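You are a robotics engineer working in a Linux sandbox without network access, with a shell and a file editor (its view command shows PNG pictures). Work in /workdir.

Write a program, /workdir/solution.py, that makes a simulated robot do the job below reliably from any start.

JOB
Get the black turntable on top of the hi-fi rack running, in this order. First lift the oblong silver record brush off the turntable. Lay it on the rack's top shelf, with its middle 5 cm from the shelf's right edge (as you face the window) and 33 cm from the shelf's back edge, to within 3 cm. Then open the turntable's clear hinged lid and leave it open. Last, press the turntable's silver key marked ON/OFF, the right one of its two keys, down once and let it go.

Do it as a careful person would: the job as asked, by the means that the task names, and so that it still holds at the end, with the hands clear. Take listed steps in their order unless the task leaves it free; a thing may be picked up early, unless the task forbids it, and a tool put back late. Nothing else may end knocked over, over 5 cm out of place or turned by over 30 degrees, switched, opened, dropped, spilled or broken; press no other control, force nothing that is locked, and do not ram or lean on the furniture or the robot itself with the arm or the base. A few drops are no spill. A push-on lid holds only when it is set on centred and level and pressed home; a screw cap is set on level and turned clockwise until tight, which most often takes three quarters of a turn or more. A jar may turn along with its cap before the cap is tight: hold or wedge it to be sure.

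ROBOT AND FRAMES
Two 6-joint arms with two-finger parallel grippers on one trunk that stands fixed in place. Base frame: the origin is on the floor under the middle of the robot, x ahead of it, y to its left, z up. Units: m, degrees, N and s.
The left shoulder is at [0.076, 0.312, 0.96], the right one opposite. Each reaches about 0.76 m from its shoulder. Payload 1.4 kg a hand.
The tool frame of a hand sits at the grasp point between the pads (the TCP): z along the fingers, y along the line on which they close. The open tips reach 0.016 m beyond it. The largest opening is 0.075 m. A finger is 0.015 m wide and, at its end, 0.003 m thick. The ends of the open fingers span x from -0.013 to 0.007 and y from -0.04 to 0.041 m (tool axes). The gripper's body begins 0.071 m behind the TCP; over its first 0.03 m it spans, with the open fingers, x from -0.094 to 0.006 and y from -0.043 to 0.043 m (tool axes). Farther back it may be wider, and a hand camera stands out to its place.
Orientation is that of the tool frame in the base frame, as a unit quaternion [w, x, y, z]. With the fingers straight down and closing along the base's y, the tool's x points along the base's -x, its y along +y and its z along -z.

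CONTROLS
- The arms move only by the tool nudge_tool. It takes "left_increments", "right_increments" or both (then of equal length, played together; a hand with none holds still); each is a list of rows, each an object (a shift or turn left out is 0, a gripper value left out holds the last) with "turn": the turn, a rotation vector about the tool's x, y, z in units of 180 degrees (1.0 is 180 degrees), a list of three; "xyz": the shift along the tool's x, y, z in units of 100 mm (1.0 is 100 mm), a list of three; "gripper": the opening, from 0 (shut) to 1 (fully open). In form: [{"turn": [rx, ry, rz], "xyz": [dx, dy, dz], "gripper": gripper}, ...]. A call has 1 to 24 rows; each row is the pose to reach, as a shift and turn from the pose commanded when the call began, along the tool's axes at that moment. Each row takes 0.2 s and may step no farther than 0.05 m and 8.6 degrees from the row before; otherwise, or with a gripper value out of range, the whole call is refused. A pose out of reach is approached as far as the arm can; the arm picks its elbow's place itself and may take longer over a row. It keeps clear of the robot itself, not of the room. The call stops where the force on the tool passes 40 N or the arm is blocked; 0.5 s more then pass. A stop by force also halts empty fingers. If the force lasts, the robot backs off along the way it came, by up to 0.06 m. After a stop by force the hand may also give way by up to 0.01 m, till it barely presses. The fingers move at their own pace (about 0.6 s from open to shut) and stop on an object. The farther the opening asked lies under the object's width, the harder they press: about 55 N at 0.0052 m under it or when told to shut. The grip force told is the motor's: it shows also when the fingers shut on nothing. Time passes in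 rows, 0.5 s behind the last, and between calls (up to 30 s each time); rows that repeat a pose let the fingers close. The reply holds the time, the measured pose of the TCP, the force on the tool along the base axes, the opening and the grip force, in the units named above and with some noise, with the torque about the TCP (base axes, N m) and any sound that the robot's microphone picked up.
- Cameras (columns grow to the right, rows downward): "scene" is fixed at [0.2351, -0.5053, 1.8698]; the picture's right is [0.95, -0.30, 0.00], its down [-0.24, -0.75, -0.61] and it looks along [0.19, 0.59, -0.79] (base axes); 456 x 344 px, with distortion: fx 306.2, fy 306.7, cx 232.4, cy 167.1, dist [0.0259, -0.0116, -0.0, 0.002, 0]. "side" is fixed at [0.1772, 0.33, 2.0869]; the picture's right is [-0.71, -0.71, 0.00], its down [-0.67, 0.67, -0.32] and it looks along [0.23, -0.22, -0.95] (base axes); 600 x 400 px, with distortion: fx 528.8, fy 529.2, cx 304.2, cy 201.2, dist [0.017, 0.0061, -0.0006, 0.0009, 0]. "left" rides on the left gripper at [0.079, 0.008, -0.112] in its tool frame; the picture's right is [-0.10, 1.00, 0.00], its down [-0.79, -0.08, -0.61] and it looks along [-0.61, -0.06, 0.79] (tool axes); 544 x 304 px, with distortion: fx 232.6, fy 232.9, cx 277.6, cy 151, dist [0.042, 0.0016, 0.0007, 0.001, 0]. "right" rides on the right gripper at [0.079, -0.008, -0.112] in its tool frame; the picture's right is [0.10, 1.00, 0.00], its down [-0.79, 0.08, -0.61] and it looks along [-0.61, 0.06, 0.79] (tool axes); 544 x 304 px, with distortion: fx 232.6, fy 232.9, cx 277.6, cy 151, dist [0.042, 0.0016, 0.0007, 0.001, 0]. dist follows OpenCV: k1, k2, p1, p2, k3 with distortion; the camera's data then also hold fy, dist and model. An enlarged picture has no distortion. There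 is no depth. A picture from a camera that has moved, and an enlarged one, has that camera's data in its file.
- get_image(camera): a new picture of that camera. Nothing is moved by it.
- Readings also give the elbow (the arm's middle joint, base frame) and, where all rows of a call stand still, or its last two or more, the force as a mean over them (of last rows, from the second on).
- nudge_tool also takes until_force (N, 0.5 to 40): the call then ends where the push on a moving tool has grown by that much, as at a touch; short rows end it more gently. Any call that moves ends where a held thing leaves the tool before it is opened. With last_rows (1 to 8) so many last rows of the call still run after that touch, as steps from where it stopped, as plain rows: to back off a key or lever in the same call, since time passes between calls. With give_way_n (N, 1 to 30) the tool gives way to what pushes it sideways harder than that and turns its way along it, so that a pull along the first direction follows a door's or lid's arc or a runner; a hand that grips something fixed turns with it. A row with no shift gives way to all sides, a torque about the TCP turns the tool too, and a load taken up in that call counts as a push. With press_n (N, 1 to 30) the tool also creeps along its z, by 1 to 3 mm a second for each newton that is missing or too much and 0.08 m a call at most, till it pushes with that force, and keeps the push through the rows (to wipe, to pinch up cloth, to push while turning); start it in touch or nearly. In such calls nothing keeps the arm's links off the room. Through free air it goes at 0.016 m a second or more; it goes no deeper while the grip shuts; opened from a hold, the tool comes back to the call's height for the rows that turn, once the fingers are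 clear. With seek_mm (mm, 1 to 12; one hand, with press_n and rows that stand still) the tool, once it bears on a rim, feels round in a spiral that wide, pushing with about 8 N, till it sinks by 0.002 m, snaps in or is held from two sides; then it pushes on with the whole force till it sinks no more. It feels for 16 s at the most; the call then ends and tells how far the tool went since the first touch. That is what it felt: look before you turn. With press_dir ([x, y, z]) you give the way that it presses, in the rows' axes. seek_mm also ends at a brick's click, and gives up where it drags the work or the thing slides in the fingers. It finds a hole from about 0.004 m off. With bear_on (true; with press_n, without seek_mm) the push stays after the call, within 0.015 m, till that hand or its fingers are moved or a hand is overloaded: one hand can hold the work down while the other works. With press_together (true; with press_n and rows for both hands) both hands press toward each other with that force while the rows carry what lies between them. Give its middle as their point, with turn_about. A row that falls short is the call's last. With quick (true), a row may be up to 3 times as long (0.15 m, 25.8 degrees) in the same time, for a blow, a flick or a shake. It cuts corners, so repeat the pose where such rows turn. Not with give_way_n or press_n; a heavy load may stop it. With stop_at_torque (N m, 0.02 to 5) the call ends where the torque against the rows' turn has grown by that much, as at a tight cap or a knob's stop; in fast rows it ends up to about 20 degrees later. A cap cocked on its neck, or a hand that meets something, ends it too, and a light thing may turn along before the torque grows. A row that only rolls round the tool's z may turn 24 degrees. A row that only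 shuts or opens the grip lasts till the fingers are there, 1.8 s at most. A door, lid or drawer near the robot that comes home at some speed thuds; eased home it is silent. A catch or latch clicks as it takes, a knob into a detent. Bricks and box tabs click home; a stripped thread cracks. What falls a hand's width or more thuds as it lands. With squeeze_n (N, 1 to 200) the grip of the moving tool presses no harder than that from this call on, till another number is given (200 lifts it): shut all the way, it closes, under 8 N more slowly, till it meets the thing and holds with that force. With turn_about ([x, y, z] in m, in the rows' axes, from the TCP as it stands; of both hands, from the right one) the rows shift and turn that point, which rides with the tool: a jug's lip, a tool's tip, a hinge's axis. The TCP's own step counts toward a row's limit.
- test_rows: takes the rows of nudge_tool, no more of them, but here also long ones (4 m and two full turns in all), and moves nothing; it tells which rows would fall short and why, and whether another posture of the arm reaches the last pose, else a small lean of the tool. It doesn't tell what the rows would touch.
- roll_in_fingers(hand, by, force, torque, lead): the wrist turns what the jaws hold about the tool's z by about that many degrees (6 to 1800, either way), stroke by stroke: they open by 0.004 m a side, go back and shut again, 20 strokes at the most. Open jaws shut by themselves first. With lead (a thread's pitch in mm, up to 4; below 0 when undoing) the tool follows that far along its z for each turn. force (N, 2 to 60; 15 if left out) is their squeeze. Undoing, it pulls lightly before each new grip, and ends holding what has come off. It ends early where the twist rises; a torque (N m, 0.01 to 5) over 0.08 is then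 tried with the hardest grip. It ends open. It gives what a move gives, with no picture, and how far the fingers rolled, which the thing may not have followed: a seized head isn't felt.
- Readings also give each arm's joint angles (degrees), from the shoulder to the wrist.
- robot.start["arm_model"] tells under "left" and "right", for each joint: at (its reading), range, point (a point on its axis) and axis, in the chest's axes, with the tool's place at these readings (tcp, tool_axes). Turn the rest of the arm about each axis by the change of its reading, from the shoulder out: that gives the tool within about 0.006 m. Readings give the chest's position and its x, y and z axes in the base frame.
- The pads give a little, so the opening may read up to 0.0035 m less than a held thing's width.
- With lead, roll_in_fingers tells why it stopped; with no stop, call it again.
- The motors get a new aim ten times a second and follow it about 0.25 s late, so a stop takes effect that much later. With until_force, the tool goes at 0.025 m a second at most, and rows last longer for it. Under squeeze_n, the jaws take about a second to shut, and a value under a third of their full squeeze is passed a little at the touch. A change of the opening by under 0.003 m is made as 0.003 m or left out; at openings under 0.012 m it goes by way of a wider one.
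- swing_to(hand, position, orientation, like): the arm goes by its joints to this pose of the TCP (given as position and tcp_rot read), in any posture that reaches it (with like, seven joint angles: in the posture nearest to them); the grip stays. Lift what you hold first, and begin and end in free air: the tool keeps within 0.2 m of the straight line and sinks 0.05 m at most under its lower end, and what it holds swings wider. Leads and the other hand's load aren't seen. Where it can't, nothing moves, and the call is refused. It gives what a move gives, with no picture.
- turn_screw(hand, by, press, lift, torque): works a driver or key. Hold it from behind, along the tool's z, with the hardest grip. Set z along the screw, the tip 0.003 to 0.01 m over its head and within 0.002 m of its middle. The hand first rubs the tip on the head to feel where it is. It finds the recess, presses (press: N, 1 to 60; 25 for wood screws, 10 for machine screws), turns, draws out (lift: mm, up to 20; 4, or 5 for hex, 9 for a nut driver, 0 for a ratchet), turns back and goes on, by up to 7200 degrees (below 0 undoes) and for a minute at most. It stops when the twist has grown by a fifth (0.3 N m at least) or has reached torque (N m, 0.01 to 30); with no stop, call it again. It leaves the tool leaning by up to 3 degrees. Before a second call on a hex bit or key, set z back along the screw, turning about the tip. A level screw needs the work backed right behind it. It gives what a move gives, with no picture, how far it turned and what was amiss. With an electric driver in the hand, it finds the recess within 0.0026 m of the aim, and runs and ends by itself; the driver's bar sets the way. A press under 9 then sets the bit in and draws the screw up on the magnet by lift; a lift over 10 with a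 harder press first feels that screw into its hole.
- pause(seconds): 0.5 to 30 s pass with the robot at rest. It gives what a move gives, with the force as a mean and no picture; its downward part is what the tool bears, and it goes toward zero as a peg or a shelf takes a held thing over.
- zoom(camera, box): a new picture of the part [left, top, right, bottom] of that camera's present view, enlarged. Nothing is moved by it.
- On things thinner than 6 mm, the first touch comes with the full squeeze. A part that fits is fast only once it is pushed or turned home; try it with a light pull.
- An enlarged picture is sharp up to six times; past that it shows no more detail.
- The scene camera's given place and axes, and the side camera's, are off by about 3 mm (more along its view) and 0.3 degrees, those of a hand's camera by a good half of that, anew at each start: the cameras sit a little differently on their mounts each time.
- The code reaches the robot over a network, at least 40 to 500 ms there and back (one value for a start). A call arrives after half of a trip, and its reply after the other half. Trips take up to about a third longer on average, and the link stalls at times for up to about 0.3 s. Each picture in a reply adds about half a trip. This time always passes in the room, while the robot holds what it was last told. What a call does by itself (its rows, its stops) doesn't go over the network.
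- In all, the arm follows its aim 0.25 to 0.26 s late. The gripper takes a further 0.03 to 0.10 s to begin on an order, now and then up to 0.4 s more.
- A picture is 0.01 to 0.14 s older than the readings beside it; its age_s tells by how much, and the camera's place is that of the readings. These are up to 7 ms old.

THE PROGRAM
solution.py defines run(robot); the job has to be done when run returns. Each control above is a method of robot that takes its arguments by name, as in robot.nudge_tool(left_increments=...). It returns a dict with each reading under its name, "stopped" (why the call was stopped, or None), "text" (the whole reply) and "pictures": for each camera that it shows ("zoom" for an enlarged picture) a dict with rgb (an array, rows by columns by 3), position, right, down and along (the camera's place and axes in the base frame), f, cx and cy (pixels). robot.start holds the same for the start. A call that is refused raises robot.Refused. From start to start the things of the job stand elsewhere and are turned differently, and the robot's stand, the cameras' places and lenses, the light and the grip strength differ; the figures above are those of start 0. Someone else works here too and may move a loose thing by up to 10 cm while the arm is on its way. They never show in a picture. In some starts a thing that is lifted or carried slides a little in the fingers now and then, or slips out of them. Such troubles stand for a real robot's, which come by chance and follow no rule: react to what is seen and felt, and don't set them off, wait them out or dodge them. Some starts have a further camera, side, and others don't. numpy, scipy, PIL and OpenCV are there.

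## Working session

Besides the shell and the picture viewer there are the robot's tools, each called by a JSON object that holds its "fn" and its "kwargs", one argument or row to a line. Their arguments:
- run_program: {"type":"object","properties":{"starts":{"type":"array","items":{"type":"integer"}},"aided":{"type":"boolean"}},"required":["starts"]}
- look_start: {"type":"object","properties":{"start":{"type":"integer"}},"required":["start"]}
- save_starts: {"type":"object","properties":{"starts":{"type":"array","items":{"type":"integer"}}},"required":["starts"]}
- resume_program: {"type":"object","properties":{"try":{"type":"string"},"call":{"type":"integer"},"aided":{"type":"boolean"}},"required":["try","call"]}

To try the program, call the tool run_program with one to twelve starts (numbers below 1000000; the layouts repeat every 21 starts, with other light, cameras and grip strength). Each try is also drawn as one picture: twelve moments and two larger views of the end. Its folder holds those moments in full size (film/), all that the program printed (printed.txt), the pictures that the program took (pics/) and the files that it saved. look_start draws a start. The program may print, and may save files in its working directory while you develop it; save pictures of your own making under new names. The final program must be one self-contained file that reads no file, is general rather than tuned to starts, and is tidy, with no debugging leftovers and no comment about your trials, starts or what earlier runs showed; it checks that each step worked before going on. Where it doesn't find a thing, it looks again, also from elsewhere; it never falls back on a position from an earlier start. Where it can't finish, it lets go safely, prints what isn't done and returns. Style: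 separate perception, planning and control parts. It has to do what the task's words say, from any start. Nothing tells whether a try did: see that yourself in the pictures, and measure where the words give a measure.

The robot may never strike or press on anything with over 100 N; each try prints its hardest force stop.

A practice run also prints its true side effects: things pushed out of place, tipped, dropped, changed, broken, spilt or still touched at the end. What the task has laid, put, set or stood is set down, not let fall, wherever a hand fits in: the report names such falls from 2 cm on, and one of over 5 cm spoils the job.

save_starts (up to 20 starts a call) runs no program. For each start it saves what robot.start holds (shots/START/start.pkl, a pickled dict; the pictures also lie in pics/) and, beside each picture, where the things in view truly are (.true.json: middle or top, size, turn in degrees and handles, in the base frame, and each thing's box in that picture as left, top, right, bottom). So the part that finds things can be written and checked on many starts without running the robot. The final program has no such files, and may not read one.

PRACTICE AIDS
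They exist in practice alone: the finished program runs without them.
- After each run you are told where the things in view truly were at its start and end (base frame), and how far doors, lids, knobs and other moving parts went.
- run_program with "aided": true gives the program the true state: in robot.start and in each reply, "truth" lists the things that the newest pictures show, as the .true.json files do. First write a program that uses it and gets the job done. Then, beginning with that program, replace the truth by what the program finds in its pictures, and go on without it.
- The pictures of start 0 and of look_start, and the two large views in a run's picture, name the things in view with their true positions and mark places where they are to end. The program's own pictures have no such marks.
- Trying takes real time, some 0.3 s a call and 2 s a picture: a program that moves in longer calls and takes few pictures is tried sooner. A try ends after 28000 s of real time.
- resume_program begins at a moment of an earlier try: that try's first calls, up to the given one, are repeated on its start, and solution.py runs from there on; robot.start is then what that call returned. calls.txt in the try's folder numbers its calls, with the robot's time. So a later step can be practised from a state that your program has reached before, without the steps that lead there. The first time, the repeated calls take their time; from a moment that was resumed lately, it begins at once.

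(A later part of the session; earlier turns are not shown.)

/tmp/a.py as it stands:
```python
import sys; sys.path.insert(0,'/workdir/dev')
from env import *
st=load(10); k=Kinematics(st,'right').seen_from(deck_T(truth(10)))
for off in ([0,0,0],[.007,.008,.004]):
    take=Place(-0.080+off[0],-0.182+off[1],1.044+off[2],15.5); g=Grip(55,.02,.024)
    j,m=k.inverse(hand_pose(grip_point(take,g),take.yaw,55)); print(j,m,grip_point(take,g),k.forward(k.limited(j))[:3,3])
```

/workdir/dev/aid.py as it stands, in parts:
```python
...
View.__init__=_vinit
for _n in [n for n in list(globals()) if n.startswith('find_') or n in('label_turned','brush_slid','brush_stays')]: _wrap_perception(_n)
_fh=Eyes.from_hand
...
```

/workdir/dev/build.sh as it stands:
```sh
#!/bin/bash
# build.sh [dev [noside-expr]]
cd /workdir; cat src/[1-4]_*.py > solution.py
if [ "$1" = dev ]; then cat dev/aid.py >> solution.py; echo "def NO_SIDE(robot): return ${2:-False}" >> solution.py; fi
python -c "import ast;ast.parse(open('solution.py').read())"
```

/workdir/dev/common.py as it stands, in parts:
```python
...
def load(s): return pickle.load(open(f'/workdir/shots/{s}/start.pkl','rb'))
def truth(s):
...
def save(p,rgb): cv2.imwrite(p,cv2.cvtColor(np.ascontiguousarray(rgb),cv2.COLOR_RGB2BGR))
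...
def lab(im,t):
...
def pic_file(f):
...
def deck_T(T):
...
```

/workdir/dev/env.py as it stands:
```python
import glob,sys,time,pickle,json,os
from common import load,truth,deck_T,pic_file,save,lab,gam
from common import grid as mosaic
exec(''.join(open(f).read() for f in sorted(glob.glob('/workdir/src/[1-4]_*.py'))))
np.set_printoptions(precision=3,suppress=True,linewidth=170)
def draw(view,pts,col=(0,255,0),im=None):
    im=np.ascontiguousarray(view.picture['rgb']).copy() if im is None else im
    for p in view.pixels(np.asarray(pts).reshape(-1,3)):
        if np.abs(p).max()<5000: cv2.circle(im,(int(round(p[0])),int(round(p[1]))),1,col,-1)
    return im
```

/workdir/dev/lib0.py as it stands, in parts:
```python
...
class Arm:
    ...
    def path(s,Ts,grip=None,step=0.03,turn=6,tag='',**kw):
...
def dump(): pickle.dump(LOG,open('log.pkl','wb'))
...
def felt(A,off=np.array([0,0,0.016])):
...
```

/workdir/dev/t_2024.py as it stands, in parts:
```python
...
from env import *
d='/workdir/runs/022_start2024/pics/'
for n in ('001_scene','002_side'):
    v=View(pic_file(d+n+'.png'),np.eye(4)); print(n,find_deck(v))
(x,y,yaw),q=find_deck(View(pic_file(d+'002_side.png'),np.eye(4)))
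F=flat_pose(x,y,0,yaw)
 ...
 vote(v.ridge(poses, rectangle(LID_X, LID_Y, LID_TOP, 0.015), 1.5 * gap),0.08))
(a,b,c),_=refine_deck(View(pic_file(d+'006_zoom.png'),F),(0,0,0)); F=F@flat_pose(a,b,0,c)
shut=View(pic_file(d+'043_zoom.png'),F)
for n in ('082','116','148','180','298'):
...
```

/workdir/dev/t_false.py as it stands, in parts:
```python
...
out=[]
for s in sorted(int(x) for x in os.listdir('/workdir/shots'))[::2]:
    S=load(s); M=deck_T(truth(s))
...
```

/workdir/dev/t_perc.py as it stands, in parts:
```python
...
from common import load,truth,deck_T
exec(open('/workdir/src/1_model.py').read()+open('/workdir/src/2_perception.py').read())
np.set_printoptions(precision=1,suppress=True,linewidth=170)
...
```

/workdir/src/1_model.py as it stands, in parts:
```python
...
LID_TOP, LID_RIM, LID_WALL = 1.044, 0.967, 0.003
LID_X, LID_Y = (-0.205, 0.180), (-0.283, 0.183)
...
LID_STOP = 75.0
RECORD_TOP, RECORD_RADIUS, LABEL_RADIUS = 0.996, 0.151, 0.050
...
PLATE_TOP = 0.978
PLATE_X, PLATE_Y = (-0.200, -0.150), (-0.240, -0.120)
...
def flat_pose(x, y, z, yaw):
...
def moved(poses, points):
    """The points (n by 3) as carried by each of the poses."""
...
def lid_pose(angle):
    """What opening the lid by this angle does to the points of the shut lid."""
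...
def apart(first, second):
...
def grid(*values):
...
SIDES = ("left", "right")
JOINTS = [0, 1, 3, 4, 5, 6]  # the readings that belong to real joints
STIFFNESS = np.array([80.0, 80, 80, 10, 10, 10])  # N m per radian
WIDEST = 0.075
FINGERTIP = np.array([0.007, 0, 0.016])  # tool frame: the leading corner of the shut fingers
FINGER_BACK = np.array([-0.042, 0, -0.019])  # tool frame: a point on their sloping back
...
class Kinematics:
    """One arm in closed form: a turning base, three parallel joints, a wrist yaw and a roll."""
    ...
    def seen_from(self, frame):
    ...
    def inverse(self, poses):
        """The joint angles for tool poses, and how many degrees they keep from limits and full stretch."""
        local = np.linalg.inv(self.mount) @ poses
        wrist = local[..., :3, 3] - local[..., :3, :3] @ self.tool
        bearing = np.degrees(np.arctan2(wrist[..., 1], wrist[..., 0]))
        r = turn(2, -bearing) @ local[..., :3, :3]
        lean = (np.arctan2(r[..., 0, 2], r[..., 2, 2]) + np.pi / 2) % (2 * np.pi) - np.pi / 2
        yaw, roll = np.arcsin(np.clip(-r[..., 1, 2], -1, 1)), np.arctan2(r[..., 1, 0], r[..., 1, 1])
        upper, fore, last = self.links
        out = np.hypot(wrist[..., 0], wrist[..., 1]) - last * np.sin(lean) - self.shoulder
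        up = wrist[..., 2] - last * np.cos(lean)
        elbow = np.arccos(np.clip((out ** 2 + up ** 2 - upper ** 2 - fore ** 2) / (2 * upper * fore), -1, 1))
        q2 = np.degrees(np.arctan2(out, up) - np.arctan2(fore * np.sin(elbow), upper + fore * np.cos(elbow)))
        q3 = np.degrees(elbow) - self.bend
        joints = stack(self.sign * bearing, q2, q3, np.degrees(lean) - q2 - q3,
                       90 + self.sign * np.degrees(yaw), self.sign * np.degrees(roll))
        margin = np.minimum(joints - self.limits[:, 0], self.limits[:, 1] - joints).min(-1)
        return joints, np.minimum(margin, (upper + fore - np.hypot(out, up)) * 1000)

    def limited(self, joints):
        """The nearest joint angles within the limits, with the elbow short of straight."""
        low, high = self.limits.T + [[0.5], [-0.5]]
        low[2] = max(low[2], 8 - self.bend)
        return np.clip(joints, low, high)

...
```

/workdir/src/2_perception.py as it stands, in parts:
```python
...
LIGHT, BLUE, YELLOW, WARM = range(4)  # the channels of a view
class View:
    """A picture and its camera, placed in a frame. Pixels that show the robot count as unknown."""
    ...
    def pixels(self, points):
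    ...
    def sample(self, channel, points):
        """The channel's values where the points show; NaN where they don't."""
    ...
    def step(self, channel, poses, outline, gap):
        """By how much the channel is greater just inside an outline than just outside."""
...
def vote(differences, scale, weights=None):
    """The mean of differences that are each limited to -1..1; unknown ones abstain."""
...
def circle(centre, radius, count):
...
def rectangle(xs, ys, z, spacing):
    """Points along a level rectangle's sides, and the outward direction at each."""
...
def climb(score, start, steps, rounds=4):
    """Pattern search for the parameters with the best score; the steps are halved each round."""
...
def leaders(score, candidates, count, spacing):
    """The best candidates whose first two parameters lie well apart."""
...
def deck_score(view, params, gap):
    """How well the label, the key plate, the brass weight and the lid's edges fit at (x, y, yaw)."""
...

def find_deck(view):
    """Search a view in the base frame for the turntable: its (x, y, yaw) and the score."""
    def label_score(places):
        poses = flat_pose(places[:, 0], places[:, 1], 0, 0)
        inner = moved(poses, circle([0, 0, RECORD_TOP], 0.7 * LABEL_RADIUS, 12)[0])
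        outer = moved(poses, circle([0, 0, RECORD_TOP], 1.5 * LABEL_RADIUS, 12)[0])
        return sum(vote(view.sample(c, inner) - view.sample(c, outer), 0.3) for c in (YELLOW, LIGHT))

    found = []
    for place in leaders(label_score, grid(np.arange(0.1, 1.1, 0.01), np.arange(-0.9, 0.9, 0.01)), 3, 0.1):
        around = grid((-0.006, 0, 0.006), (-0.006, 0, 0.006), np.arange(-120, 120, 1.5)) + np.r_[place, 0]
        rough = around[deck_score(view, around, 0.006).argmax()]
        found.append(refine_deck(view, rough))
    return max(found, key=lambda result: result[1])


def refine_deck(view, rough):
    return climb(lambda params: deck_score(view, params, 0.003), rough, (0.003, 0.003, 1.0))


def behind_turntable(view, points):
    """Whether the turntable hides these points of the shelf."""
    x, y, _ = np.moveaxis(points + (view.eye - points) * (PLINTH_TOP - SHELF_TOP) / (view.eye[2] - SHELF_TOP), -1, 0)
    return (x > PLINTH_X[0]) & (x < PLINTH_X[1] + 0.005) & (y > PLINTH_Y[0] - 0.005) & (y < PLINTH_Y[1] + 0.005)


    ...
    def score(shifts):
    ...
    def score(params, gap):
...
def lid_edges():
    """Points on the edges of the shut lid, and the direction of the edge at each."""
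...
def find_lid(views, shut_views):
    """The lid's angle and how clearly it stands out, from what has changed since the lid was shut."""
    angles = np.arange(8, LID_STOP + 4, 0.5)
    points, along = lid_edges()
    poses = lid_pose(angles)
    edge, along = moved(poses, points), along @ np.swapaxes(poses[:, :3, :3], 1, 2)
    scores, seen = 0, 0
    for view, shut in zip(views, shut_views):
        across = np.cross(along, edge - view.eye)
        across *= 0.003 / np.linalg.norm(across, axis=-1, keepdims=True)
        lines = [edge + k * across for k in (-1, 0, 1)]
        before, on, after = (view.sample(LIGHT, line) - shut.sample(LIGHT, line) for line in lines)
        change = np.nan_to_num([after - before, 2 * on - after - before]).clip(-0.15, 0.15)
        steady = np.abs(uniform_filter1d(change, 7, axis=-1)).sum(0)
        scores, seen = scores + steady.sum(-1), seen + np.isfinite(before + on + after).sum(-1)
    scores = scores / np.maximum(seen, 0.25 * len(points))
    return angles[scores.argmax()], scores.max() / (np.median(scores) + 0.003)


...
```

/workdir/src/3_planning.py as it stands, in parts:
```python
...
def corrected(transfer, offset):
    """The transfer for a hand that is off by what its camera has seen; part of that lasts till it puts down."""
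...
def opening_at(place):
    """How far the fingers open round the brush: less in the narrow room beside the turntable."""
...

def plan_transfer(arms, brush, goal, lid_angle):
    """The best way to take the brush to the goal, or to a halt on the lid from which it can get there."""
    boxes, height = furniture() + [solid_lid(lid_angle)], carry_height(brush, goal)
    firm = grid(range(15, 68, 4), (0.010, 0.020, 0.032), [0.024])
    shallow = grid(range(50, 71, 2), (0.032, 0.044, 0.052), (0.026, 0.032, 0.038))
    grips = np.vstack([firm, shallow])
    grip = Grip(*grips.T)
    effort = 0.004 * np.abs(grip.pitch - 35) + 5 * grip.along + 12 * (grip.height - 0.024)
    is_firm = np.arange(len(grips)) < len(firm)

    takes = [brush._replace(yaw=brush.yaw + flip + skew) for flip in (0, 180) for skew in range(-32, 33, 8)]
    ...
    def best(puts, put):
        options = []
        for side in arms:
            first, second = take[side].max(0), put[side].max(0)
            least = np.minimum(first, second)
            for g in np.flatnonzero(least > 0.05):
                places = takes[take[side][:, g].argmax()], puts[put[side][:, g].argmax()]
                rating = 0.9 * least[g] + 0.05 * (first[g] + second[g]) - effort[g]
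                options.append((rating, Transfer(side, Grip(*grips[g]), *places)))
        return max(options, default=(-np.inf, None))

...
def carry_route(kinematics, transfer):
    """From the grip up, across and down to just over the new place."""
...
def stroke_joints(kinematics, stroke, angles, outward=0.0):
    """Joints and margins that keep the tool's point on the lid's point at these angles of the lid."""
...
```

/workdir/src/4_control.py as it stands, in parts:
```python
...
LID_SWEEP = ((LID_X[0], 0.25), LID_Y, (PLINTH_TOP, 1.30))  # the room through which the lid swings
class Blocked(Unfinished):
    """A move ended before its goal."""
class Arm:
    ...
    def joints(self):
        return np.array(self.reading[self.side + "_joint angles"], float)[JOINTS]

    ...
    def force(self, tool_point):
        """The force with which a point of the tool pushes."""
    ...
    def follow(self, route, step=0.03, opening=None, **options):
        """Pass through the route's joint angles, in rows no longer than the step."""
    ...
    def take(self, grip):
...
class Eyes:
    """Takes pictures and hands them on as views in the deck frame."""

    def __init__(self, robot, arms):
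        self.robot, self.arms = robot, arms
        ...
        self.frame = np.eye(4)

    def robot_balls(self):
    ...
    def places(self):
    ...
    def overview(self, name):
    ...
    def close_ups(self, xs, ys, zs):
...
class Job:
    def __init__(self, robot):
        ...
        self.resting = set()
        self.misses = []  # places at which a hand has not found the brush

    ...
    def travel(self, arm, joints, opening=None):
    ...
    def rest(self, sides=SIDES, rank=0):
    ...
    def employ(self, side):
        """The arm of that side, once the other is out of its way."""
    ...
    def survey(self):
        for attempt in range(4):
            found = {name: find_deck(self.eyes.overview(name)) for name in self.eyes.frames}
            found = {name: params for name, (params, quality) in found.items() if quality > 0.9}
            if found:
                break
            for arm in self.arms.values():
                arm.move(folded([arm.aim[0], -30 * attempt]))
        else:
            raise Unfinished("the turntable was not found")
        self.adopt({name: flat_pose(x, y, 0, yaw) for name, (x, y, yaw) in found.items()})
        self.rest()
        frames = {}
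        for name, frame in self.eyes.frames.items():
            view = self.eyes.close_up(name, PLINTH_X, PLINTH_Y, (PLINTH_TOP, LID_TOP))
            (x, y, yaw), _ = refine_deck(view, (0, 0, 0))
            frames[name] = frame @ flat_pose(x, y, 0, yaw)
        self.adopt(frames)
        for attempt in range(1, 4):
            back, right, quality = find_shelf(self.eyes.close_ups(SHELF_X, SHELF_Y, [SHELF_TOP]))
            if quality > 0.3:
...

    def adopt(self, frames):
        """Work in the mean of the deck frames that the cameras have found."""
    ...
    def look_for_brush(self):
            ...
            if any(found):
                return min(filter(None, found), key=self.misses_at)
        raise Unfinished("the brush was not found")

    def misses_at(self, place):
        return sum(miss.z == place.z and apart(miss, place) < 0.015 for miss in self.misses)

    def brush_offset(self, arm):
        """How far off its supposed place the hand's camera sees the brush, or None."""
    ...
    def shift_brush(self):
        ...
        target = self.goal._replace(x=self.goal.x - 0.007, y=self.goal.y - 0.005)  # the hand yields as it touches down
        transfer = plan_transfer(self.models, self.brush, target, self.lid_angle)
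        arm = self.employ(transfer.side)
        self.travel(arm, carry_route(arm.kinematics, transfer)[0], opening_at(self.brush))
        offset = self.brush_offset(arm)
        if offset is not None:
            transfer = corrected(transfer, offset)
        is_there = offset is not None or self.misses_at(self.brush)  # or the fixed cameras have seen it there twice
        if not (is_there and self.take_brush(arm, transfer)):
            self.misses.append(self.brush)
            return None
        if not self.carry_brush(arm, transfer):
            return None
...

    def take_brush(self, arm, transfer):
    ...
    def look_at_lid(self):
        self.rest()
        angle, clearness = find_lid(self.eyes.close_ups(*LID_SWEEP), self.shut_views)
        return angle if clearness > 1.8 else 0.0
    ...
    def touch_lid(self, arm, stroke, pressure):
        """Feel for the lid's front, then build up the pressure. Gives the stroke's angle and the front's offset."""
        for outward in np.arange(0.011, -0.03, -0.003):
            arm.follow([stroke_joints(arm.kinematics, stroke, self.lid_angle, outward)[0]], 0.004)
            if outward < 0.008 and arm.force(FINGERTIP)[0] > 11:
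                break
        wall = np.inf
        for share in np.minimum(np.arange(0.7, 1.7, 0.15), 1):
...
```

View /workdir/v/show.png

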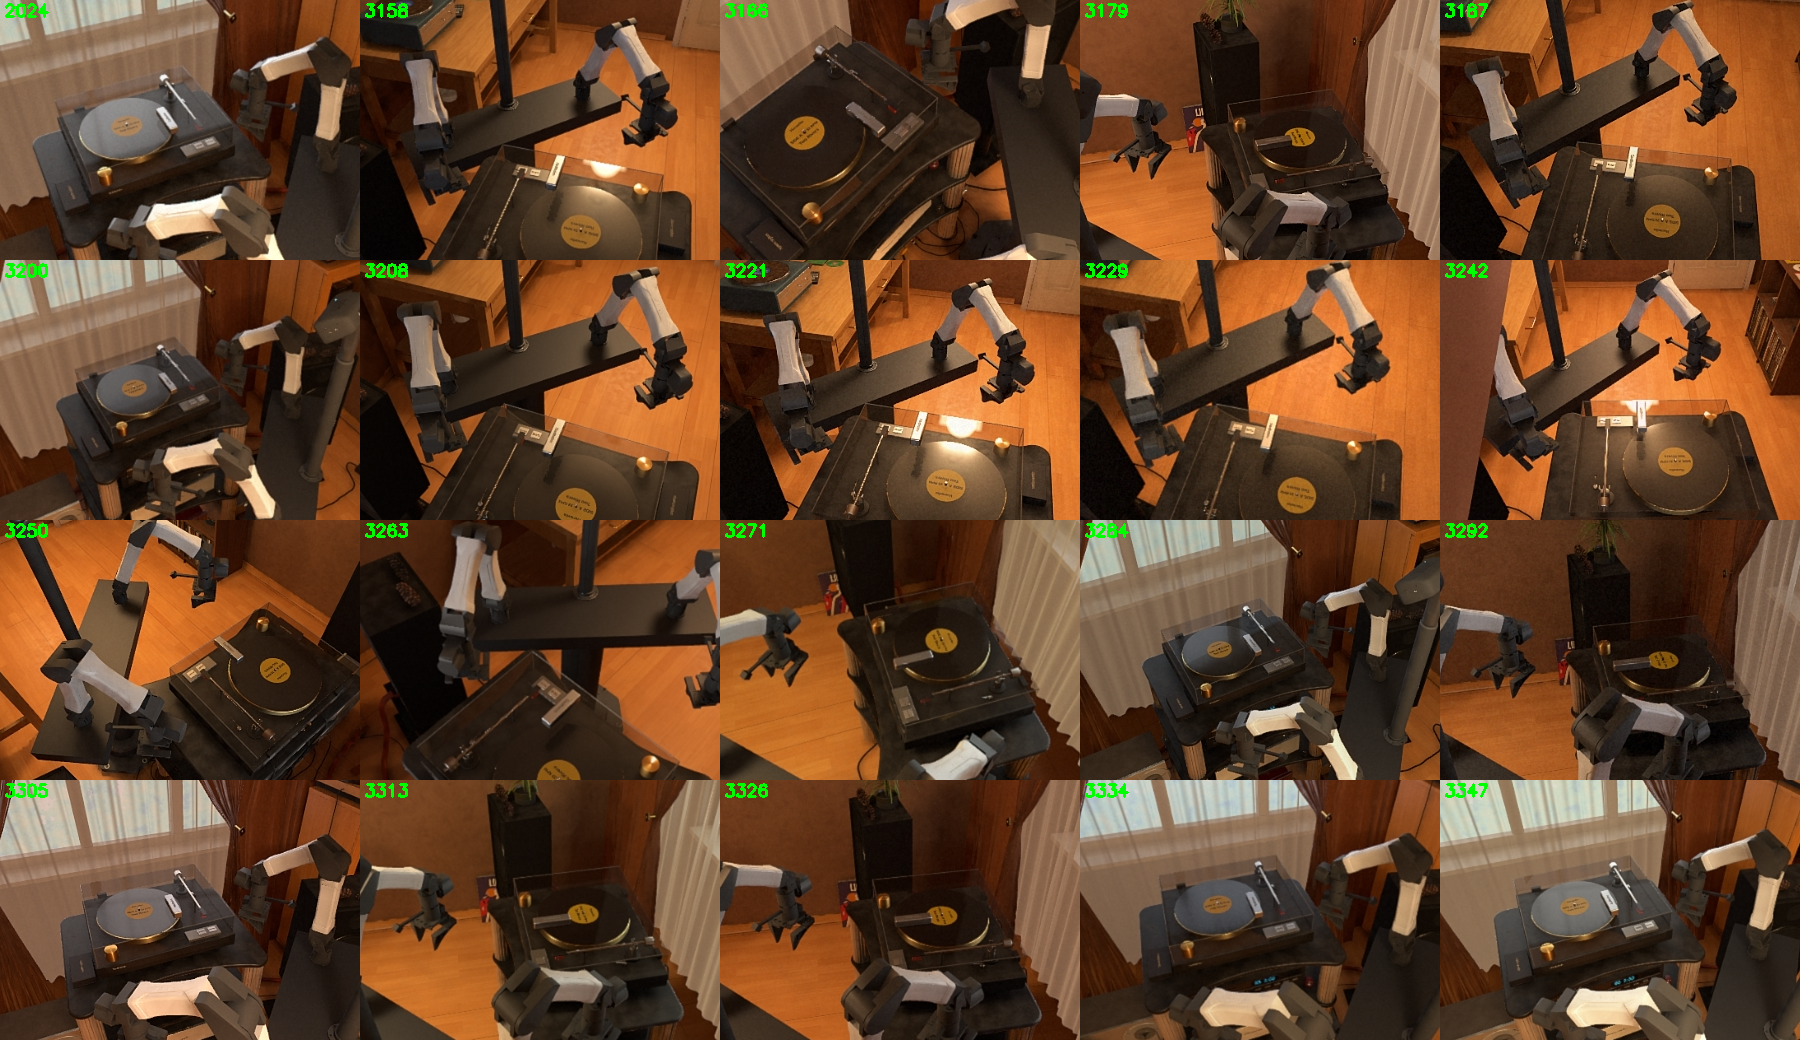

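{"fn": "save_starts", "kwargs": {
  "starts": [3150,3151,3152,3153,3154,3155,3156,3157,3159,3160,3161,3162,3163,3164,3165,3167,3168,3169,3170,3171]
}}

```text
shots/3150: start.pkl, pics/000_scene.true.json, pics/000_right.true.json, pics/000_left.true.json, pics/000_side.true.json
shots/3151: start.pkl, pics/000_scene.true.json, pics/000_right.true.json, pics/000_left.true.json, pics/000_side.true.json
shots/3152: start.pkl, pics/000_scene.true.json, pics/000_right.true.json, pics/000_left.true.json, pics/000_side.true.json
shots/3153: start.pkl, pics/000_scene.true.json, pics/000_right.true.json, pics/000_left.true.json, pics/000_side.true.json
shots/3154: start.pkl, pics/000_scene.true.json, pics/000_right.true.json, pics/000_left.true.json, pics/000_side.true.json
shots/3155: start.pkl, pics/000_scene.true.json, pics/000_right.true.json, pics/000_left.true.json, pics/000_side.true.json
shots/3156: start.pkl, pics/000_scene.true.json, pics/000_right.true.json, pics/000_left.true.json, pics/000_side.true.json
shots/3157: start.pkl, pics/000_scene.true.json, pics/000_right.true.json, pics/000_left.true.json, pics/000_side.true.json
shots/3159: start.pkl, pics/000_scene.true.json, pics/000_right.true.json, pics/000_left.true.json, pics/000_side.true.json
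shots/3160: start.pkl, pics/000_scene.true.json, pics/000_right.true.json, pics/000_left.true.json, pics/000_side.true.json
shots/3161: start.pkl, pics/000_scene.true.json, pics/000_right.true.json, pics/000_left.true.json, pics/000_side.true.json
shots/3162: start.pkl, pics/000_scene.true.json, pics/000_right.true.json, pics/000_left.true.json, pics/000_side.true.json
shots/3163: start.pkl, pics/000_scene.true.json, pics/000_right.true.json, pics/000_left.true.json, pics/000_side.true.json
shots/3164: start.pkl, pics/000_scene.true.json, pics/000_right.true.json, pics/000_left.true.json, pics/000_side.true.json
shots/3165: start.pkl, pics/000_scene.true.json, pics/000_right.true.json, pics/000_left.true.json, pics/000_side.true.json
shots/3167: start.pkl, pics/000_scene.true.json, pics/000_right.true.json, pics/000_left.true.json, pics/000_side.true.json
shots/3168: start.pkl, pics/000_scene.true.json, pics/000_right.true.json, pics/000_left.true.json, pics/000_side.true.json
shots/3169: start.pkl, pics/000_scene.true.json, pics/000_right.true.json, pics/000_left.true.json, pics/000_side.true.json
shots/3170: start.pkl, pics/000_scene.true.json, pics/000_right.true.json, pics/000_left.true.json, pics/000_side.true.json
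shots/3171: start.pkl, pics/000_scene.true.json, pics/000_right.true.json, pics/000_left.true.json, pics/000_side.true.json
```

```bash
cd /workdir/dev && cat > t_label.py <<'EOF'
from env import *
def balls(S,frame):
    b=[Kinematics(S,k).seen_from(frame).balls(np.array(S[k+'_joint angles'])[JOINTS],0.075) for k in SIDES]
    return np.vstack([x[0] for x in b]),np.r_[b[0][1],b[1][1]]
def rings(view,places,c):
    poses = flat_pose(places[:, 0], places[:, 1], 0, 0)
    inner = moved(poses, circle([0, 0, RECORD_TOP], 0.7 * LABEL_RADIUS, 12)[0])
    outer = moved(poses, circle([0, 0, RECORD_TOP], 1.5 * LABEL_RADIUS, 12)[0])
    return view.sample(c,inner),view.sample(c,outer)
def old(view,p): return sum(vote(np.subtract(*rings(view,p,c)),0.3) for c in (YELLOW,LIGHT))
def yel(view,p): return vote(np.subtract(*rings(view,p,YELLOW)),0.1)
def both(view,p): return vote(np.subtract(*rings(view,p,YELLOW)),0.1)+0.5*vote(np.subtract(*rings(view,p,LIGHT)),0.1)
def warm(view,p): return vote(np.subtract(*rings(view,p,YELLOW)),0.1)+vote(np.subtract(*rings(view,p,WARM)),0.1)
G=grid(np.arange(0.1, 1.1, 0.01), np.arange(-0.9, 0.9, 0.01))
res=[]
for s in sorted(int(x) for x in os.listdir('/workdir/shots')):
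    S=load(s); M=deck_T(truth(s))
    v=View(S['pictures']['scene'],np.eye(4),balls(S,np.eye(4))); row=[s]
    for f in (old,yel,both,warm):
        L=np.array(leaders(lambda p:f(v,p),G,15,0.06)); d=np.linalg.norm(L-M[:2,3],axis=1); sc=f(v,L)
        r=d.argmin(); row+=[r if d[r]<0.04 else 99,int(d[r]*1000),int(100*(sc[r]-np.delete(sc,r).max()))]
    res.append(row)
res=np.array(res)
print(res[(res[:,1::3]>0).any(1)|(res[:,2::3]>22).any(1)]); print(res[:,1:].min(0),res[:,1:].max(0),res[:,1:].mean(0),len(res))
EOF
time python t_label.py
```

```text
[[    12      0     16     36      0     26     22      0     16     27      0     26     37]
 [    33      0     16     42      0     26     20      0     16     29      0     26     35]
 [    37      1     15    -34      0      8     13      1     15     -8      0      8     28]
 [  2024      9     12    -24      1      7     -2      0     12      4      0      7      0]
 [  3152      0     27     73      0     26     27      0     27     61      0     26     48]
 [  3158      1     15     -9      0      8     13      0     15      4      0      8     28]
 [  3162      1      6    -14      0     11      7      1      3     -7      0     11     32]
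 [  3200      1      7    -22      0     19     10      1      7     -2      0     19     22]
 [  3221      1     12    -15      0      3     11      0     12      6      0      3     19]
 [  3242      1     14      0      0      3     21      0     14     22      0      3     38]
 [  3305      8     12    -14      0      3     14      1     15     -4      0      3     26]
 [  3334      1      7    -15      0      7     14      0     21      5      0      7     27]
 [  3347      4      3    -25      0      7     10      1      3     -7      0      7     19]
 [900013      1      8     -6      0     10     15      0      8      7      0     10     31]]
[  0   3 -34   0   3  -2   0   3  -8   0   3   0] [ 9 27 89  1 26 30  1 27 66  0 26 61] [ 0.29  9.92 50.26  0.01  9.12 20.5   0.05  9.24 37.31  0.    9.06 37.64] 100
real	0m42.078s
user	0m41.620s
sys	0m0.432s
```

```bash
cd /workdir && python - <<'EOF'
import re
p='src/2_perception.py'; s=open(p).read()
a=s.index('def find_deck(view):'); b=s.index('def refine_deck')
s=s[:a]+'''def label_score(view, places, gap):
    """How well the record's yellow label fits at (x, y). It goes by colour, which glare spoils least."""
    poses, rim = flat_pose(places[:, 0], places[:, 1], 0, 0), circle([0, 0, RECORD_TOP], LABEL_RADIUS, 16)
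    return sum(vote(view.step(channel, poses, rim, gap), 0.15) for channel in (YELLOW, WARM))


def find_deck(view):
    """Search a view in the base frame for the turntable: its (x, y, yaw) and the score."""
    everywhere = grid(np.arange(0.1, 1.1, 0.01), np.arange(-0.9, 0.9, 0.01))
    nearby = grid(*[np.linspace(-0.024, 0.024, 17)] * 2)
    found = []
    for place in leaders(lambda places: label_score(view, places, 0.018), everywhere, 5, 0.06):
        place = place + nearby[label_score(view, place + nearby, 0.007).argmax()]
        turned = grid((-0.006, 0, 0.006), (-0.006, 0, 0.006), np.arange(-120, 120, 1.5)) + np.r_[place, 0]
        found.append(refine_deck(view, turned[deck_score(view, turned, 0.006).argmax()]))
    return max(found, key=lambda result: result[1])


'''+s[b:]
open(p,'w').write(s)
p='src/1_model.py'; s=open(p).read()
s=s.replace('''        elbow = np.arccos(np.clip((out ** 2 + up ** 2 - upper ** 2 - fore ** 2) / (2 * upper * fore), -1, 1))
''','''        elbow = np.arccos(np.clip((out ** 2 + up ** 2 - upper ** 2 - fore ** 2) / (2 * upper * fore), -1, 1))
        elbow = np.maximum(elbow, np.radians(LEAST_BEND))
''')
s=s.replace('''        """The joint angles for tool poses, and how many degrees they keep from limits and full stretch."""''','''        """The joint angles that come nearest to tool poses, and their margin to limits and full stretch."""''')
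s=s.replace("low[2] = max(low[2], 8 - self.bend)","low[2] = max(low[2], LEAST_BEND - self.bend)")
s=s.replace('''WIDEST = 0.075
''','''LEAST_BEND = 8.0  # of the elbow
WIDEST = 0.075
''')
open(p,'w').write(s)
EOF
python /tmp/a.py; cd dev; cat > t_deck.py <<'EOF'
from env import *
def balls(S,frame):
    b=[Kinematics(S,k).seen_from(frame).balls(np.array(S[k+'_joint angles'])[JOINTS],0.075) for k in SIDES]
    return np.vstack([x[0] for x in b]),np.r_[b[0][1],b[1][1]]
rows=[]
for s in sorted(int(x) for x in os.listdir('/workdir/shots')):
    S=load(s); M=deck_T(truth(s)); r=[s]
    for c in('scene','side'):
        v=View(S['pictures'][c],np.eye(4),balls(S,np.eye(4))); p,q=find_deck(v)
        E=np.linalg.inv(M)@flat_pose(p[0],p[1],0,p[2]); r+=[np.hypot(E[0,3],E[1,3])*1e3,abs(np.degrees(np.arctan2(E[1,0],E[0,0]))),q]
    rows.append(r)
rows=np.array(rows); print(rows[(rows[:,1]>13)|(rows[:,2]>1)|(rows[:,3]<1.2)|(rows[:,4]>10)|(rows[:,6]<1.5)]); print(rows.min(0),rows.max(0),rows.mean(0))
EOF
time python t_deck.py
```

```text
[ 42.04   48.788  28.835  50.427 111.47   15.986] 4.452691970531664 [-0.099 -0.187  1.068] [-0.099 -0.187  1.068]
[ 42.18   52.518  21.769  53.796 111.58   16.079] -6.591198841708779 [-0.092 -0.179  1.072] [-0.097 -0.184  1.068]
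[[     9.        19.585      0.25       1.379      1.51       0.125      1.956]
 [    10.         7.754      1.125      1.296      2.121      0.125      2.004]
 [    12.        27.225      0.625      1.145      5.41       0.375      2.182]
 [    15.        18.436      0.25       1.158      4.864      0.125      1.934]
 [    17.        10.012      1.625      1.141      3.644      0.125      2.114]
 [    30.        20.555      0.125      1.521      3.182      0.25       1.912]
 [   105.        14.249      0.625      1.24       5.669      0.125      2.018]
 [  3152.        29.528      0.125      1.281      3.01       0.125      2.16 ]
 [  3179.         8.46       0.625      1.194      4.616      0.125      1.714]
 [  3200.        19.61       0.75       1.323      1.975      0.125      1.734]
 [  3292.         3.784      0.625      0.968      3.306      0.         2.145]
 [500002.         6.261      0.125      1.017      2.378      0.25       2.21 ]]
[0.    0.75  0.    0.968 0.515 0.    1.695] [900014.        29.528      1.625      1.956      8.162      1.         2.266] [71289.01      7.19      0.344     1.469     3.574     0.18      1.979]
real	2m3.682s
user	1m49.082s
sys	0m14.732s
```

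```bash
cd /workdir/dev && cat > /tmp/b.py <<'EOF'
import sys; sys.path.insert(0,'/workdir/dev')
from env import *
def balls(S,frame):
    b=[Kinematics(S,k).seen_from(frame).balls(np.array(S[k+'_joint angles'])[JOINTS],0.075) for k in SIDES]
    return np.vstack([x[0] for x in b]),np.r_[b[0][1],b[1][1]]
ims=[]
for s in (9,12,15,30,3152,3200,3292,500002):
    S=load(s); M=deck_T(truth(s))
    v=View(S['pictures']['scene'],np.eye(4),balls(S,np.eye(4))); p,q=find_deck(v); F=flat_pose(p[0],p[1],0,p[2]); E=np.linalg.inv(M)@F
    w=View(S['pictures']['scene'],M,balls(S,M))
    print(s,v.eye,v.picture['f'],E[:2,3],q,refine_deck(w,(0,0,0)))
    w=View(S['pictures']['scene'],F)
    im=cv2.resize(w.picture['rgb'],None,fx=2,fy=2,interpolation=cv2.INTER_CUBIC)
    for P in np.vstack([circle([0,0,RECORD_TOP],LABEL_RADIUS,16)[0],rectangle(PLATE_X,PLATE_Y,PLATE_TOP,.02)[0],rectangle(LID_X,LID_Y,LID_TOP,.04)[0]]):
        u=w.pixels(P)*2+.5; cv2.circle(im,(int(round(u[0])),int(round(u[1]))),1,(0,255,0),-1)
    c=(w.pixels(np.array([0,-.05,1.0]))*2).astype(int); x0=np.clip(c[0]-220,0,912-440); y0=np.clip(c[1]-180,0,688-360)
    ims.append(lab(im[y0:y0+360,x0:x0+440],s))
save('/workdir/v/show.png',mosaic(ims,4))
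EOF
python /tmp/b.py
```

```text
9 [ 0.529 -0.53   1.882] 385.3 [-0.005  0.019] 1.3788531 (array([-0.006,  0.003,  0.625]), np.float32(1.6938457))
12 [ 0.149 -0.593  1.74 ] 298.8 [0.007 0.026] 1.1448237 (array([0.002, 0.008, 0.375]), np.float32(1.2104925))
15 [ 0.445 -0.629  1.776] 394.9 [0.001 0.018] 1.1578356 (array([0.   , 0.001, 0.   ]), np.float32(1.2848196))
30 [ 0.312 -0.499  1.882] 424.1 [0.001 0.021] 1.5211891 (array([ 0.001,  0.005, -0.125]), np.float32(1.701731))
3152 [ 0.321 -0.62   1.761] 428.6 [0.003 0.029] 1.2808554 (array([0.001, 0.009, 0.375]), np.float32(1.609692))
3200 [0.109 1.188 2.278] 468.0 [0.016 0.011] 1.3225867 (array([ 0.017,  0.011, -0.75 ]), np.float32(1.3225968))
3292 [-0.41  -0.745  1.868] 468.0 [0.002 0.003] 0.9675991 (array([0.002, 0.003, 0.625]), np.float32(0.9670281))
500002 [ 0.929 -0.587  1.639] 322.0 [0.    0.006] 1.0165944 (array([ 0.   ,  0.006, -0.125]), np.float32(1.0169032))
```

View /workdir/v/show.png

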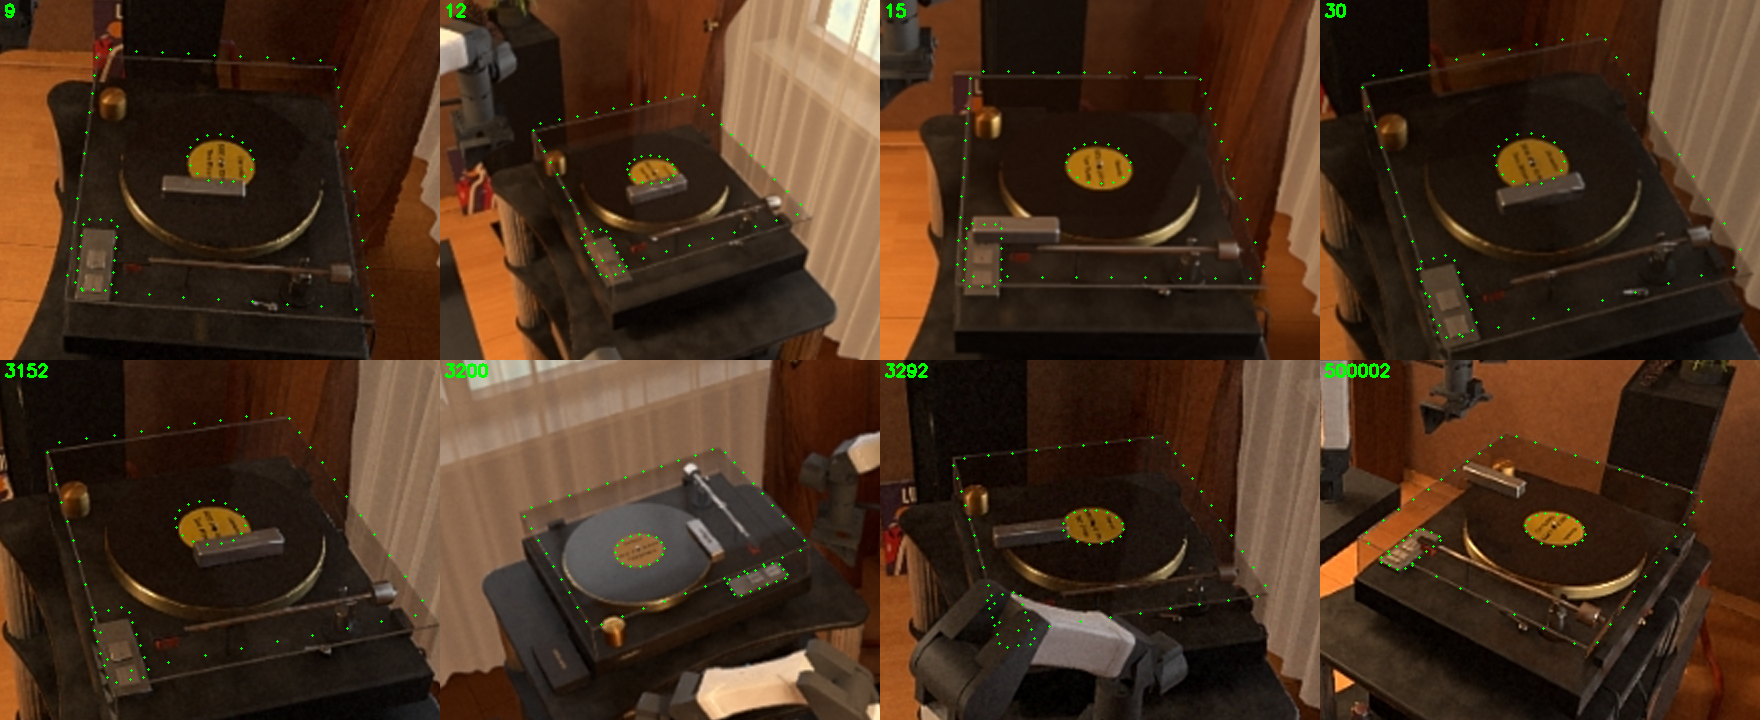

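```bash
cd /workdir && python - <<'EOF'
p='src/2_perception.py'; s=open(p).read()
a=s.index('def find_deck(view):'); b=s.index('def behind_turntable')
s=s[:a]+'''def find_deck(view):
    """Search a view in the base frame for the turntable: its (x, y, yaw) and the score."""
    everywhere = grid(np.arange(0.1, 1.1, 0.01), np.arange(-0.9, 0.9, 0.01))
    turns = grid(*[np.linspace(-0.02, 0.02, 5)] * 2, np.arange(-120, 120, 2))
    rough = []
    for place in leaders(lambda places: label_score(view, places, 0.018), everywhere, 4, 0.06):
        rough += leaders(lambda params: deck_score(view, params, 0.006), turns + np.r_[place, 0], 1, 0)
    return max((refine_deck(view, params) for params in rough), key=lambda result: result[1])


def refine_deck(view, rough):
    def score(params):
        return deck_score(view, params, 0.003)

    nearby = grid(*[np.linspace(-0.021, 0.021, 15)] * 2, (-2, -1, 0, 1, 2)) + rough
    found = [climb(score, params, (0.002, 0.002, 0.5), 3) for params in leaders(score, nearby, 3, 0.008)]
    return max(found, key=lambda result: result[1])


'''+s[b:]
open(p,'w').write(s)
EOF
cd dev; time python t_deck.py
```

```text
[[    17.        10.308      1.         1.153      3.162      0.125      2.112]
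 [   105.        14.142      0.625      1.239      5.701      0.125      2.018]
 [  3179.         8.392      0.625      1.195      4.574      0.125      1.714]
 [  3200.        19.866      0.75       1.323      1.642      0.125      1.733]
 [  3292.         3.471      0.75       0.967      3.067      0.         2.147]
 [500002.        25.598      1.375      1.038      2.5        0.375      2.21 ]]
[0.    0.5   0.    0.967 0.5   0.    1.695] [900014.        25.598      1.375      1.956      8.276      0.625      2.267] [71289.01      6.564     0.345     1.48      3.569     0.171     1.979]
real	3m56.093s
user	3m33.907s
sys	0m22.263s
```

```bash
cd /workdir/dev && cat > t_lid.py <<'EOF'
from env import *
def curve(views, shut_views):
    angles = np.arange(8, LID_STOP + 4, 0.5)
    points, along = lid_edges()
    poses = lid_pose(angles)
    edge, along = moved(poses, points), along @ np.swapaxes(poses[:, :3, :3], 1, 2)
    scores, seen = 0, 0
    for view, shut in zip(views, shut_views):
        across = np.cross(along, edge - view.eye)
        across *= 0.003 / np.linalg.norm(across, axis=-1, keepdims=True)
        lines = [edge + k * across for k in (-1, 0, 1)]
        before, on, after = (view.sample(LIGHT, line) - shut.sample(LIGHT, line) for line in lines)
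        change = np.nan_to_num([after - before, 2 * on - after - before]).clip(-0.15, 0.15)
        steady = np.abs(uniform_filter1d(change, 7, axis=-1)).sum(0)
        scores, seen = scores + steady.sum(-1), seen + np.isfinite(before + on + after).sum(-1)
    return angles,scores / np.maximum(seen, 0.25 * len(points))
def V(p): return View(*p[1:])
rows=[]
def add(tag,true,v,s,cam):
    a,c=curve(v,s); rows.append((tag,cam,true,a[c.argmax()],c.max(),np.median(c),c[np.abs(a-a[c.argmax()])>6].max()))
for f in sorted(glob.glob('/workdir/runs/0*/log.pkl')):
    L=pickle.load(open(f,'rb')); tag=f.split('/')[-2]; shelf=[e for e in L if e[0]=='find_shelf']; first=True
    for name,n,args,res,tr in L:
        if name!='find_lid' or tr is None: continue
        v,s=[V(p) for p in args[0]],[V(p) for p in args[1]]
        for i in range(len(v)):
            add(tag,tr['lid'],[v[i]],[s[i]],i)
            if first and shelf: add(tag+'*',0,[V(shelf[0][2][0][i])],[s[i]],i)
        first=False
    del L
d='/workdir/runs/022_start2024/pics/'
(x,y,yaw),q=find_deck(View(pic_file(d+'002_side.png'),np.eye(4))); F=flat_pose(x,y,0,yaw)
for n,t in(('082',21.5),('116',27.8)): add('2024',t,[View(pic_file(d+n+'_zoom.png'),F)],[View(pic_file(d+'043_zoom.png'),F)],1)
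pickle.dump(rows,open('/tmp/lid.pkl','wb'))
R=np.array([r[1:] for r in rows]); op=R[:,1]>5
print('open n',op.sum(),'err max',np.abs(R[op,2]-R[op,1]).max())
for nm,x in (('max',R[:,3]),('ratio',R[:,3]/(R[:,4]+.003)),('excess',R[:,3]-R[:,4]),('med',R[:,4])):
    print(nm,'open',np.percentile(x[op],[0,2,10,50,100]),'shut',np.percentile(x[~op],[0,50,90,98,100]))
for r in rows:
    if (r[2]>5 and (abs(r[2]-r[3])>2.5 or r[4]/(r[5]+.003)<2.0)) or (r[2]<5 and '*' not in r[0]): print(r[0],np.array(r[1:]))
EOF
time python t_lid.py
```

```text
Traceback (most recent call last):
  File "/workdir/dev/t_lid.py", line 23, in <module>
    for name,n,args,res,tr in L:
        ^^^^^^^^^^^^^^^^^^
ValueError: not enough values to unpack (expected 5, got 4)

real	0m0.527s
user	0m0.646s
sys	0m0.052s
```

```bash
cd /workdir/dev && sed -i "s/for name,n,args,res,tr in L:/for name,n,args,res,tr in [e for e in L if len(e)==5]:/" t_lid.py && time python t_lid.py
```

```text
open n 157 err max 1.8999999999999986
max open [0.155 0.166 0.176 0.197 0.256] shut [0.013 0.062 0.086 0.088 0.097]
ratio open [1.667 1.954 2.28  3.485 6.35 ] shut [1.095 1.638 1.999 2.258 2.436]
excess open [0.084 0.09  0.118 0.144 0.193] shut [0.004 0.027 0.044 0.047 0.051]
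med open [0.026 0.03  0.034 0.052 0.123] shut [0.009 0.036 0.049 0.054 0.056]
014_start3 [ 0.    -0.    30.5    0.055  0.043  0.054]
014_start3 [ 1.    -0.    52.5    0.013  0.009  0.013]
017_start37 [ 0.    61.6   63.5    0.166  0.082  0.126]
020_start1003 [ 0.    -0.    78.5    0.03   0.019  0.027]
020_start1008 [ 1.    20.3   20.5    0.225  0.112  0.181]
020_start1008 [ 1.    74.6   75.     0.208  0.103  0.155]
021_start1034 [ 1.    72.6   73.     0.186  0.1    0.159]
2024 [ 1.    21.5   22.     0.21   0.123  0.171]
2024 [ 1.    27.8   27.5    0.211  0.121  0.17 ]
real	0m10.582s
user	0m9.843s
sys	0m0.567s
```

```bash
cd /workdir && python - <<'EOF'
def sub(p,*pairs):
    s=open(p).read()
    for a,b in pairs:
        assert s.count(a)==1,(p,a,s.count(a)); s=s.replace(a,b)
    open(p,'w').write(s)
sub('src/2_perception.py',
('''    """The lid's angle and how clearly it stands out, from what has changed since the lid was shut."""''',
 '''    """The lid's angle and the score of its edges there, from what has changed since the lid was shut."""'''),
('''    return angles[scores.argmax()], scores.max() / (np.median(scores) + 0.003)''','''    return angles[scores.argmax()], scores.max()'''))
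sub('src/3_planning.py',
('''def plan_transfer(arms, brush, goal, lid_angle):
    """The best way to take the brush to the goal, or to a halt on the lid from which it can get there."""
''','''def plan_transfer(arms, brush, goal, lid_angle, failed):
    """The best way to take the brush to the goal, or to a halt on the lid from which it can get there.

    Ways that are like those which have failed count for less.
    """
'''),
('''                rating = 0.9 * least[g] + 0.05 * (first[g] + second[g]) - effort[g]
''','''                repeats = sum(way.side == side and abs(way.grip.pitch - grip.pitch[g]) < 6 for way in failed)
                rating = 0.9 * least[g] + 0.05 * (first[g] + second[g]) - effort[g] - 0.2 * repeats
'''))
sub('src/4_control.py',
('''        self.misses = []  # places at which a hand has not found the brush''','''        self.misses = []  # transfers in which the hand did not find the brush'''),
('''            found = {name: find_deck(self.eyes.overview(name)) for name in self.eyes.frames}
            found = {name: params for name, (params, quality) in found.items() if quality > 0.9}
            if found:
                break
''','''            found = [find_deck(self.eyes.overview(name)) for name in self.eyes.frames]
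            (x, y, yaw), quality = max(found, key=lambda result: result[1])
            if quality > 0.9:
                break
'''),
('''        self.adopt({name: flat_pose(x, y, 0, yaw) for name, (x, y, yaw) in found.items()})
''','''        self.adopt(dict.fromkeys(self.eyes.frames, flat_pose(x, y, 0, yaw)))
'''),
('''            (x, y, yaw), _ = refine_deck(view, (0, 0, 0))
            frames[name] = frame @ flat_pose(x, y, 0, yaw)
        self.adopt(frames)
''','''            (x, y, yaw), quality = refine_deck(view, (0, 0, 0))
            if quality > 0.9:
                frames[name] = frame @ flat_pose(x, y, 0, yaw)
        self.adopt(frames or self.eyes.frames)
'''),
('''                return min(filter(None, found), key=self.misses_at)''','''                return min(filter(None, found), key=lambda place: len(self.misses_at(place)))'''),
('''        return sum(miss.z == place.z and apart(miss, place) < 0.015 for miss in self.misses)''',
 '''        return [miss for miss in self.misses if miss.take.z == place.z and apart(miss.take, place) < 0.015]'''),
('''        transfer = plan_transfer(self.models, self.brush, target, self.lid_angle)
        arm = self.employ(transfer.side)
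        self.travel(arm, carry_route(arm.kinematics, transfer)[0], opening_at(self.brush))
        offset = self.brush_offset(arm)
        if offset is not None:
            transfer = corrected(transfer, offset)
        is_there = offset is not None or self.misses_at(self.brush)  # or the fixed cameras have seen it there twice
        if not (is_there and self.take_brush(arm, transfer)):
            self.misses.append(self.brush)
            return None
''','''        failed = self.misses_at(self.brush)
        planned = plan_transfer(self.models, self.brush, target, self.lid_angle, failed)
        arm = self.employ(planned.side)
        self.travel(arm, carry_route(arm.kinematics, planned)[0], opening_at(self.brush))
        offset = self.brush_offset(arm)
        transfer = planned if offset is None else corrected(planned, offset)
        is_there = offset is not None or failed  # or the fixed cameras have seen it there twice
        if not (is_there and self.take_brush(arm, transfer)):
            self.misses.append(planned)
            return None
'''),
('''        self.rest()
        angle, clearness = find_lid(self.eyes.close_ups(*LID_SWEEP), self.shut_views)
        return angle if clearness > 1.8 else 0.0
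''','''        """The lid's angle. Fainter edges will do where they agree with what the hand has felt."""
        self.rest()
        angle, quality = find_lid(self.eyes.close_ups(*LID_SWEEP), self.shut_views)
        return angle if quality > (0.08 if abs(angle - self.lid_angle) < 5 else 0.125) else 0.0
'''),
('''        for outward in np.arange(0.011, -0.03, -0.003):
            arm.follow([stroke_joints(arm.kinematics, stroke, self.lid_angle, outward)[0]], 0.004)
            if outward < 0.008 and arm.force(FINGERTIP)[0] > 11:
                break
''','''        for outward in np.arange(0.011, -0.04, -0.003):
            arm.follow([stroke_joints(arm.kinematics, stroke, self.lid_angle, outward)[0]], 0.004)
            if outward < 0.008 and arm.force(FINGERTIP)[0] > 11:
                break
        else:
            raise Blocked("the lid's front was not felt")
'''))
EOF
sed -i "s/n.startswith('find_') or n in('label_turned'/n.startswith('find_') or n in('label_turned'/" dev/aid.py; cat dev/brief.py; for f in runs/0{20,21}*/trace.txt; do grep -c " touch_" $f; done | tr '\n' ' '; dev/build.sh dev True
```

```text
# brief.py RUNGLOB : one line per run, with anything unusual
import sys,glob,re,os
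for d in sorted(sum([glob.glob('/workdir/runs/'+g) for g in sys.argv[1:]],[])):
    if not os.path.exists(d+'/trace.txt'): continue
    T=open(d+'/trace.txt').read(); L=T.splitlines()
    lids=' '.join('%s/%.1f'%(m[0],float(m[1])) for m in re.findall(r'find_lid \((\S+), ([\d.]+)',T))
    print(os.path.basename(d),'1cam' if 'NO SIDE' in T else '2cam','T%d'%T.count('PLAN Transfer'),'slid' if 'brush_slid True' in T else '','stops%d'%T.count('stopped in'),
      'b',' '.join(q for q in re.findall(r'SEE brush \[\S+ \S+ 1044\] \S+ q(\S+)',T)),'s',re.findall(r'SEE brush \[\S+ \S+ 886\] \S+ q(\S+)',T)[-1:],
      'e',' '.join(re.findall(r'find_brush_end \S+ q(\S+)',T)),'lid',lids,'key',' '.join(k[:4] for k in re.findall(r'find_start_key.*?\]\), (\S+)',T)),'Fmax',max(max(abs(int(x)) for x in m.split()) for m in re.findall(r'F \[(.*?)\]',T)),L[-1][20:])
0 0 0 0 0 0 0 0 0 0 8 7 9 
```

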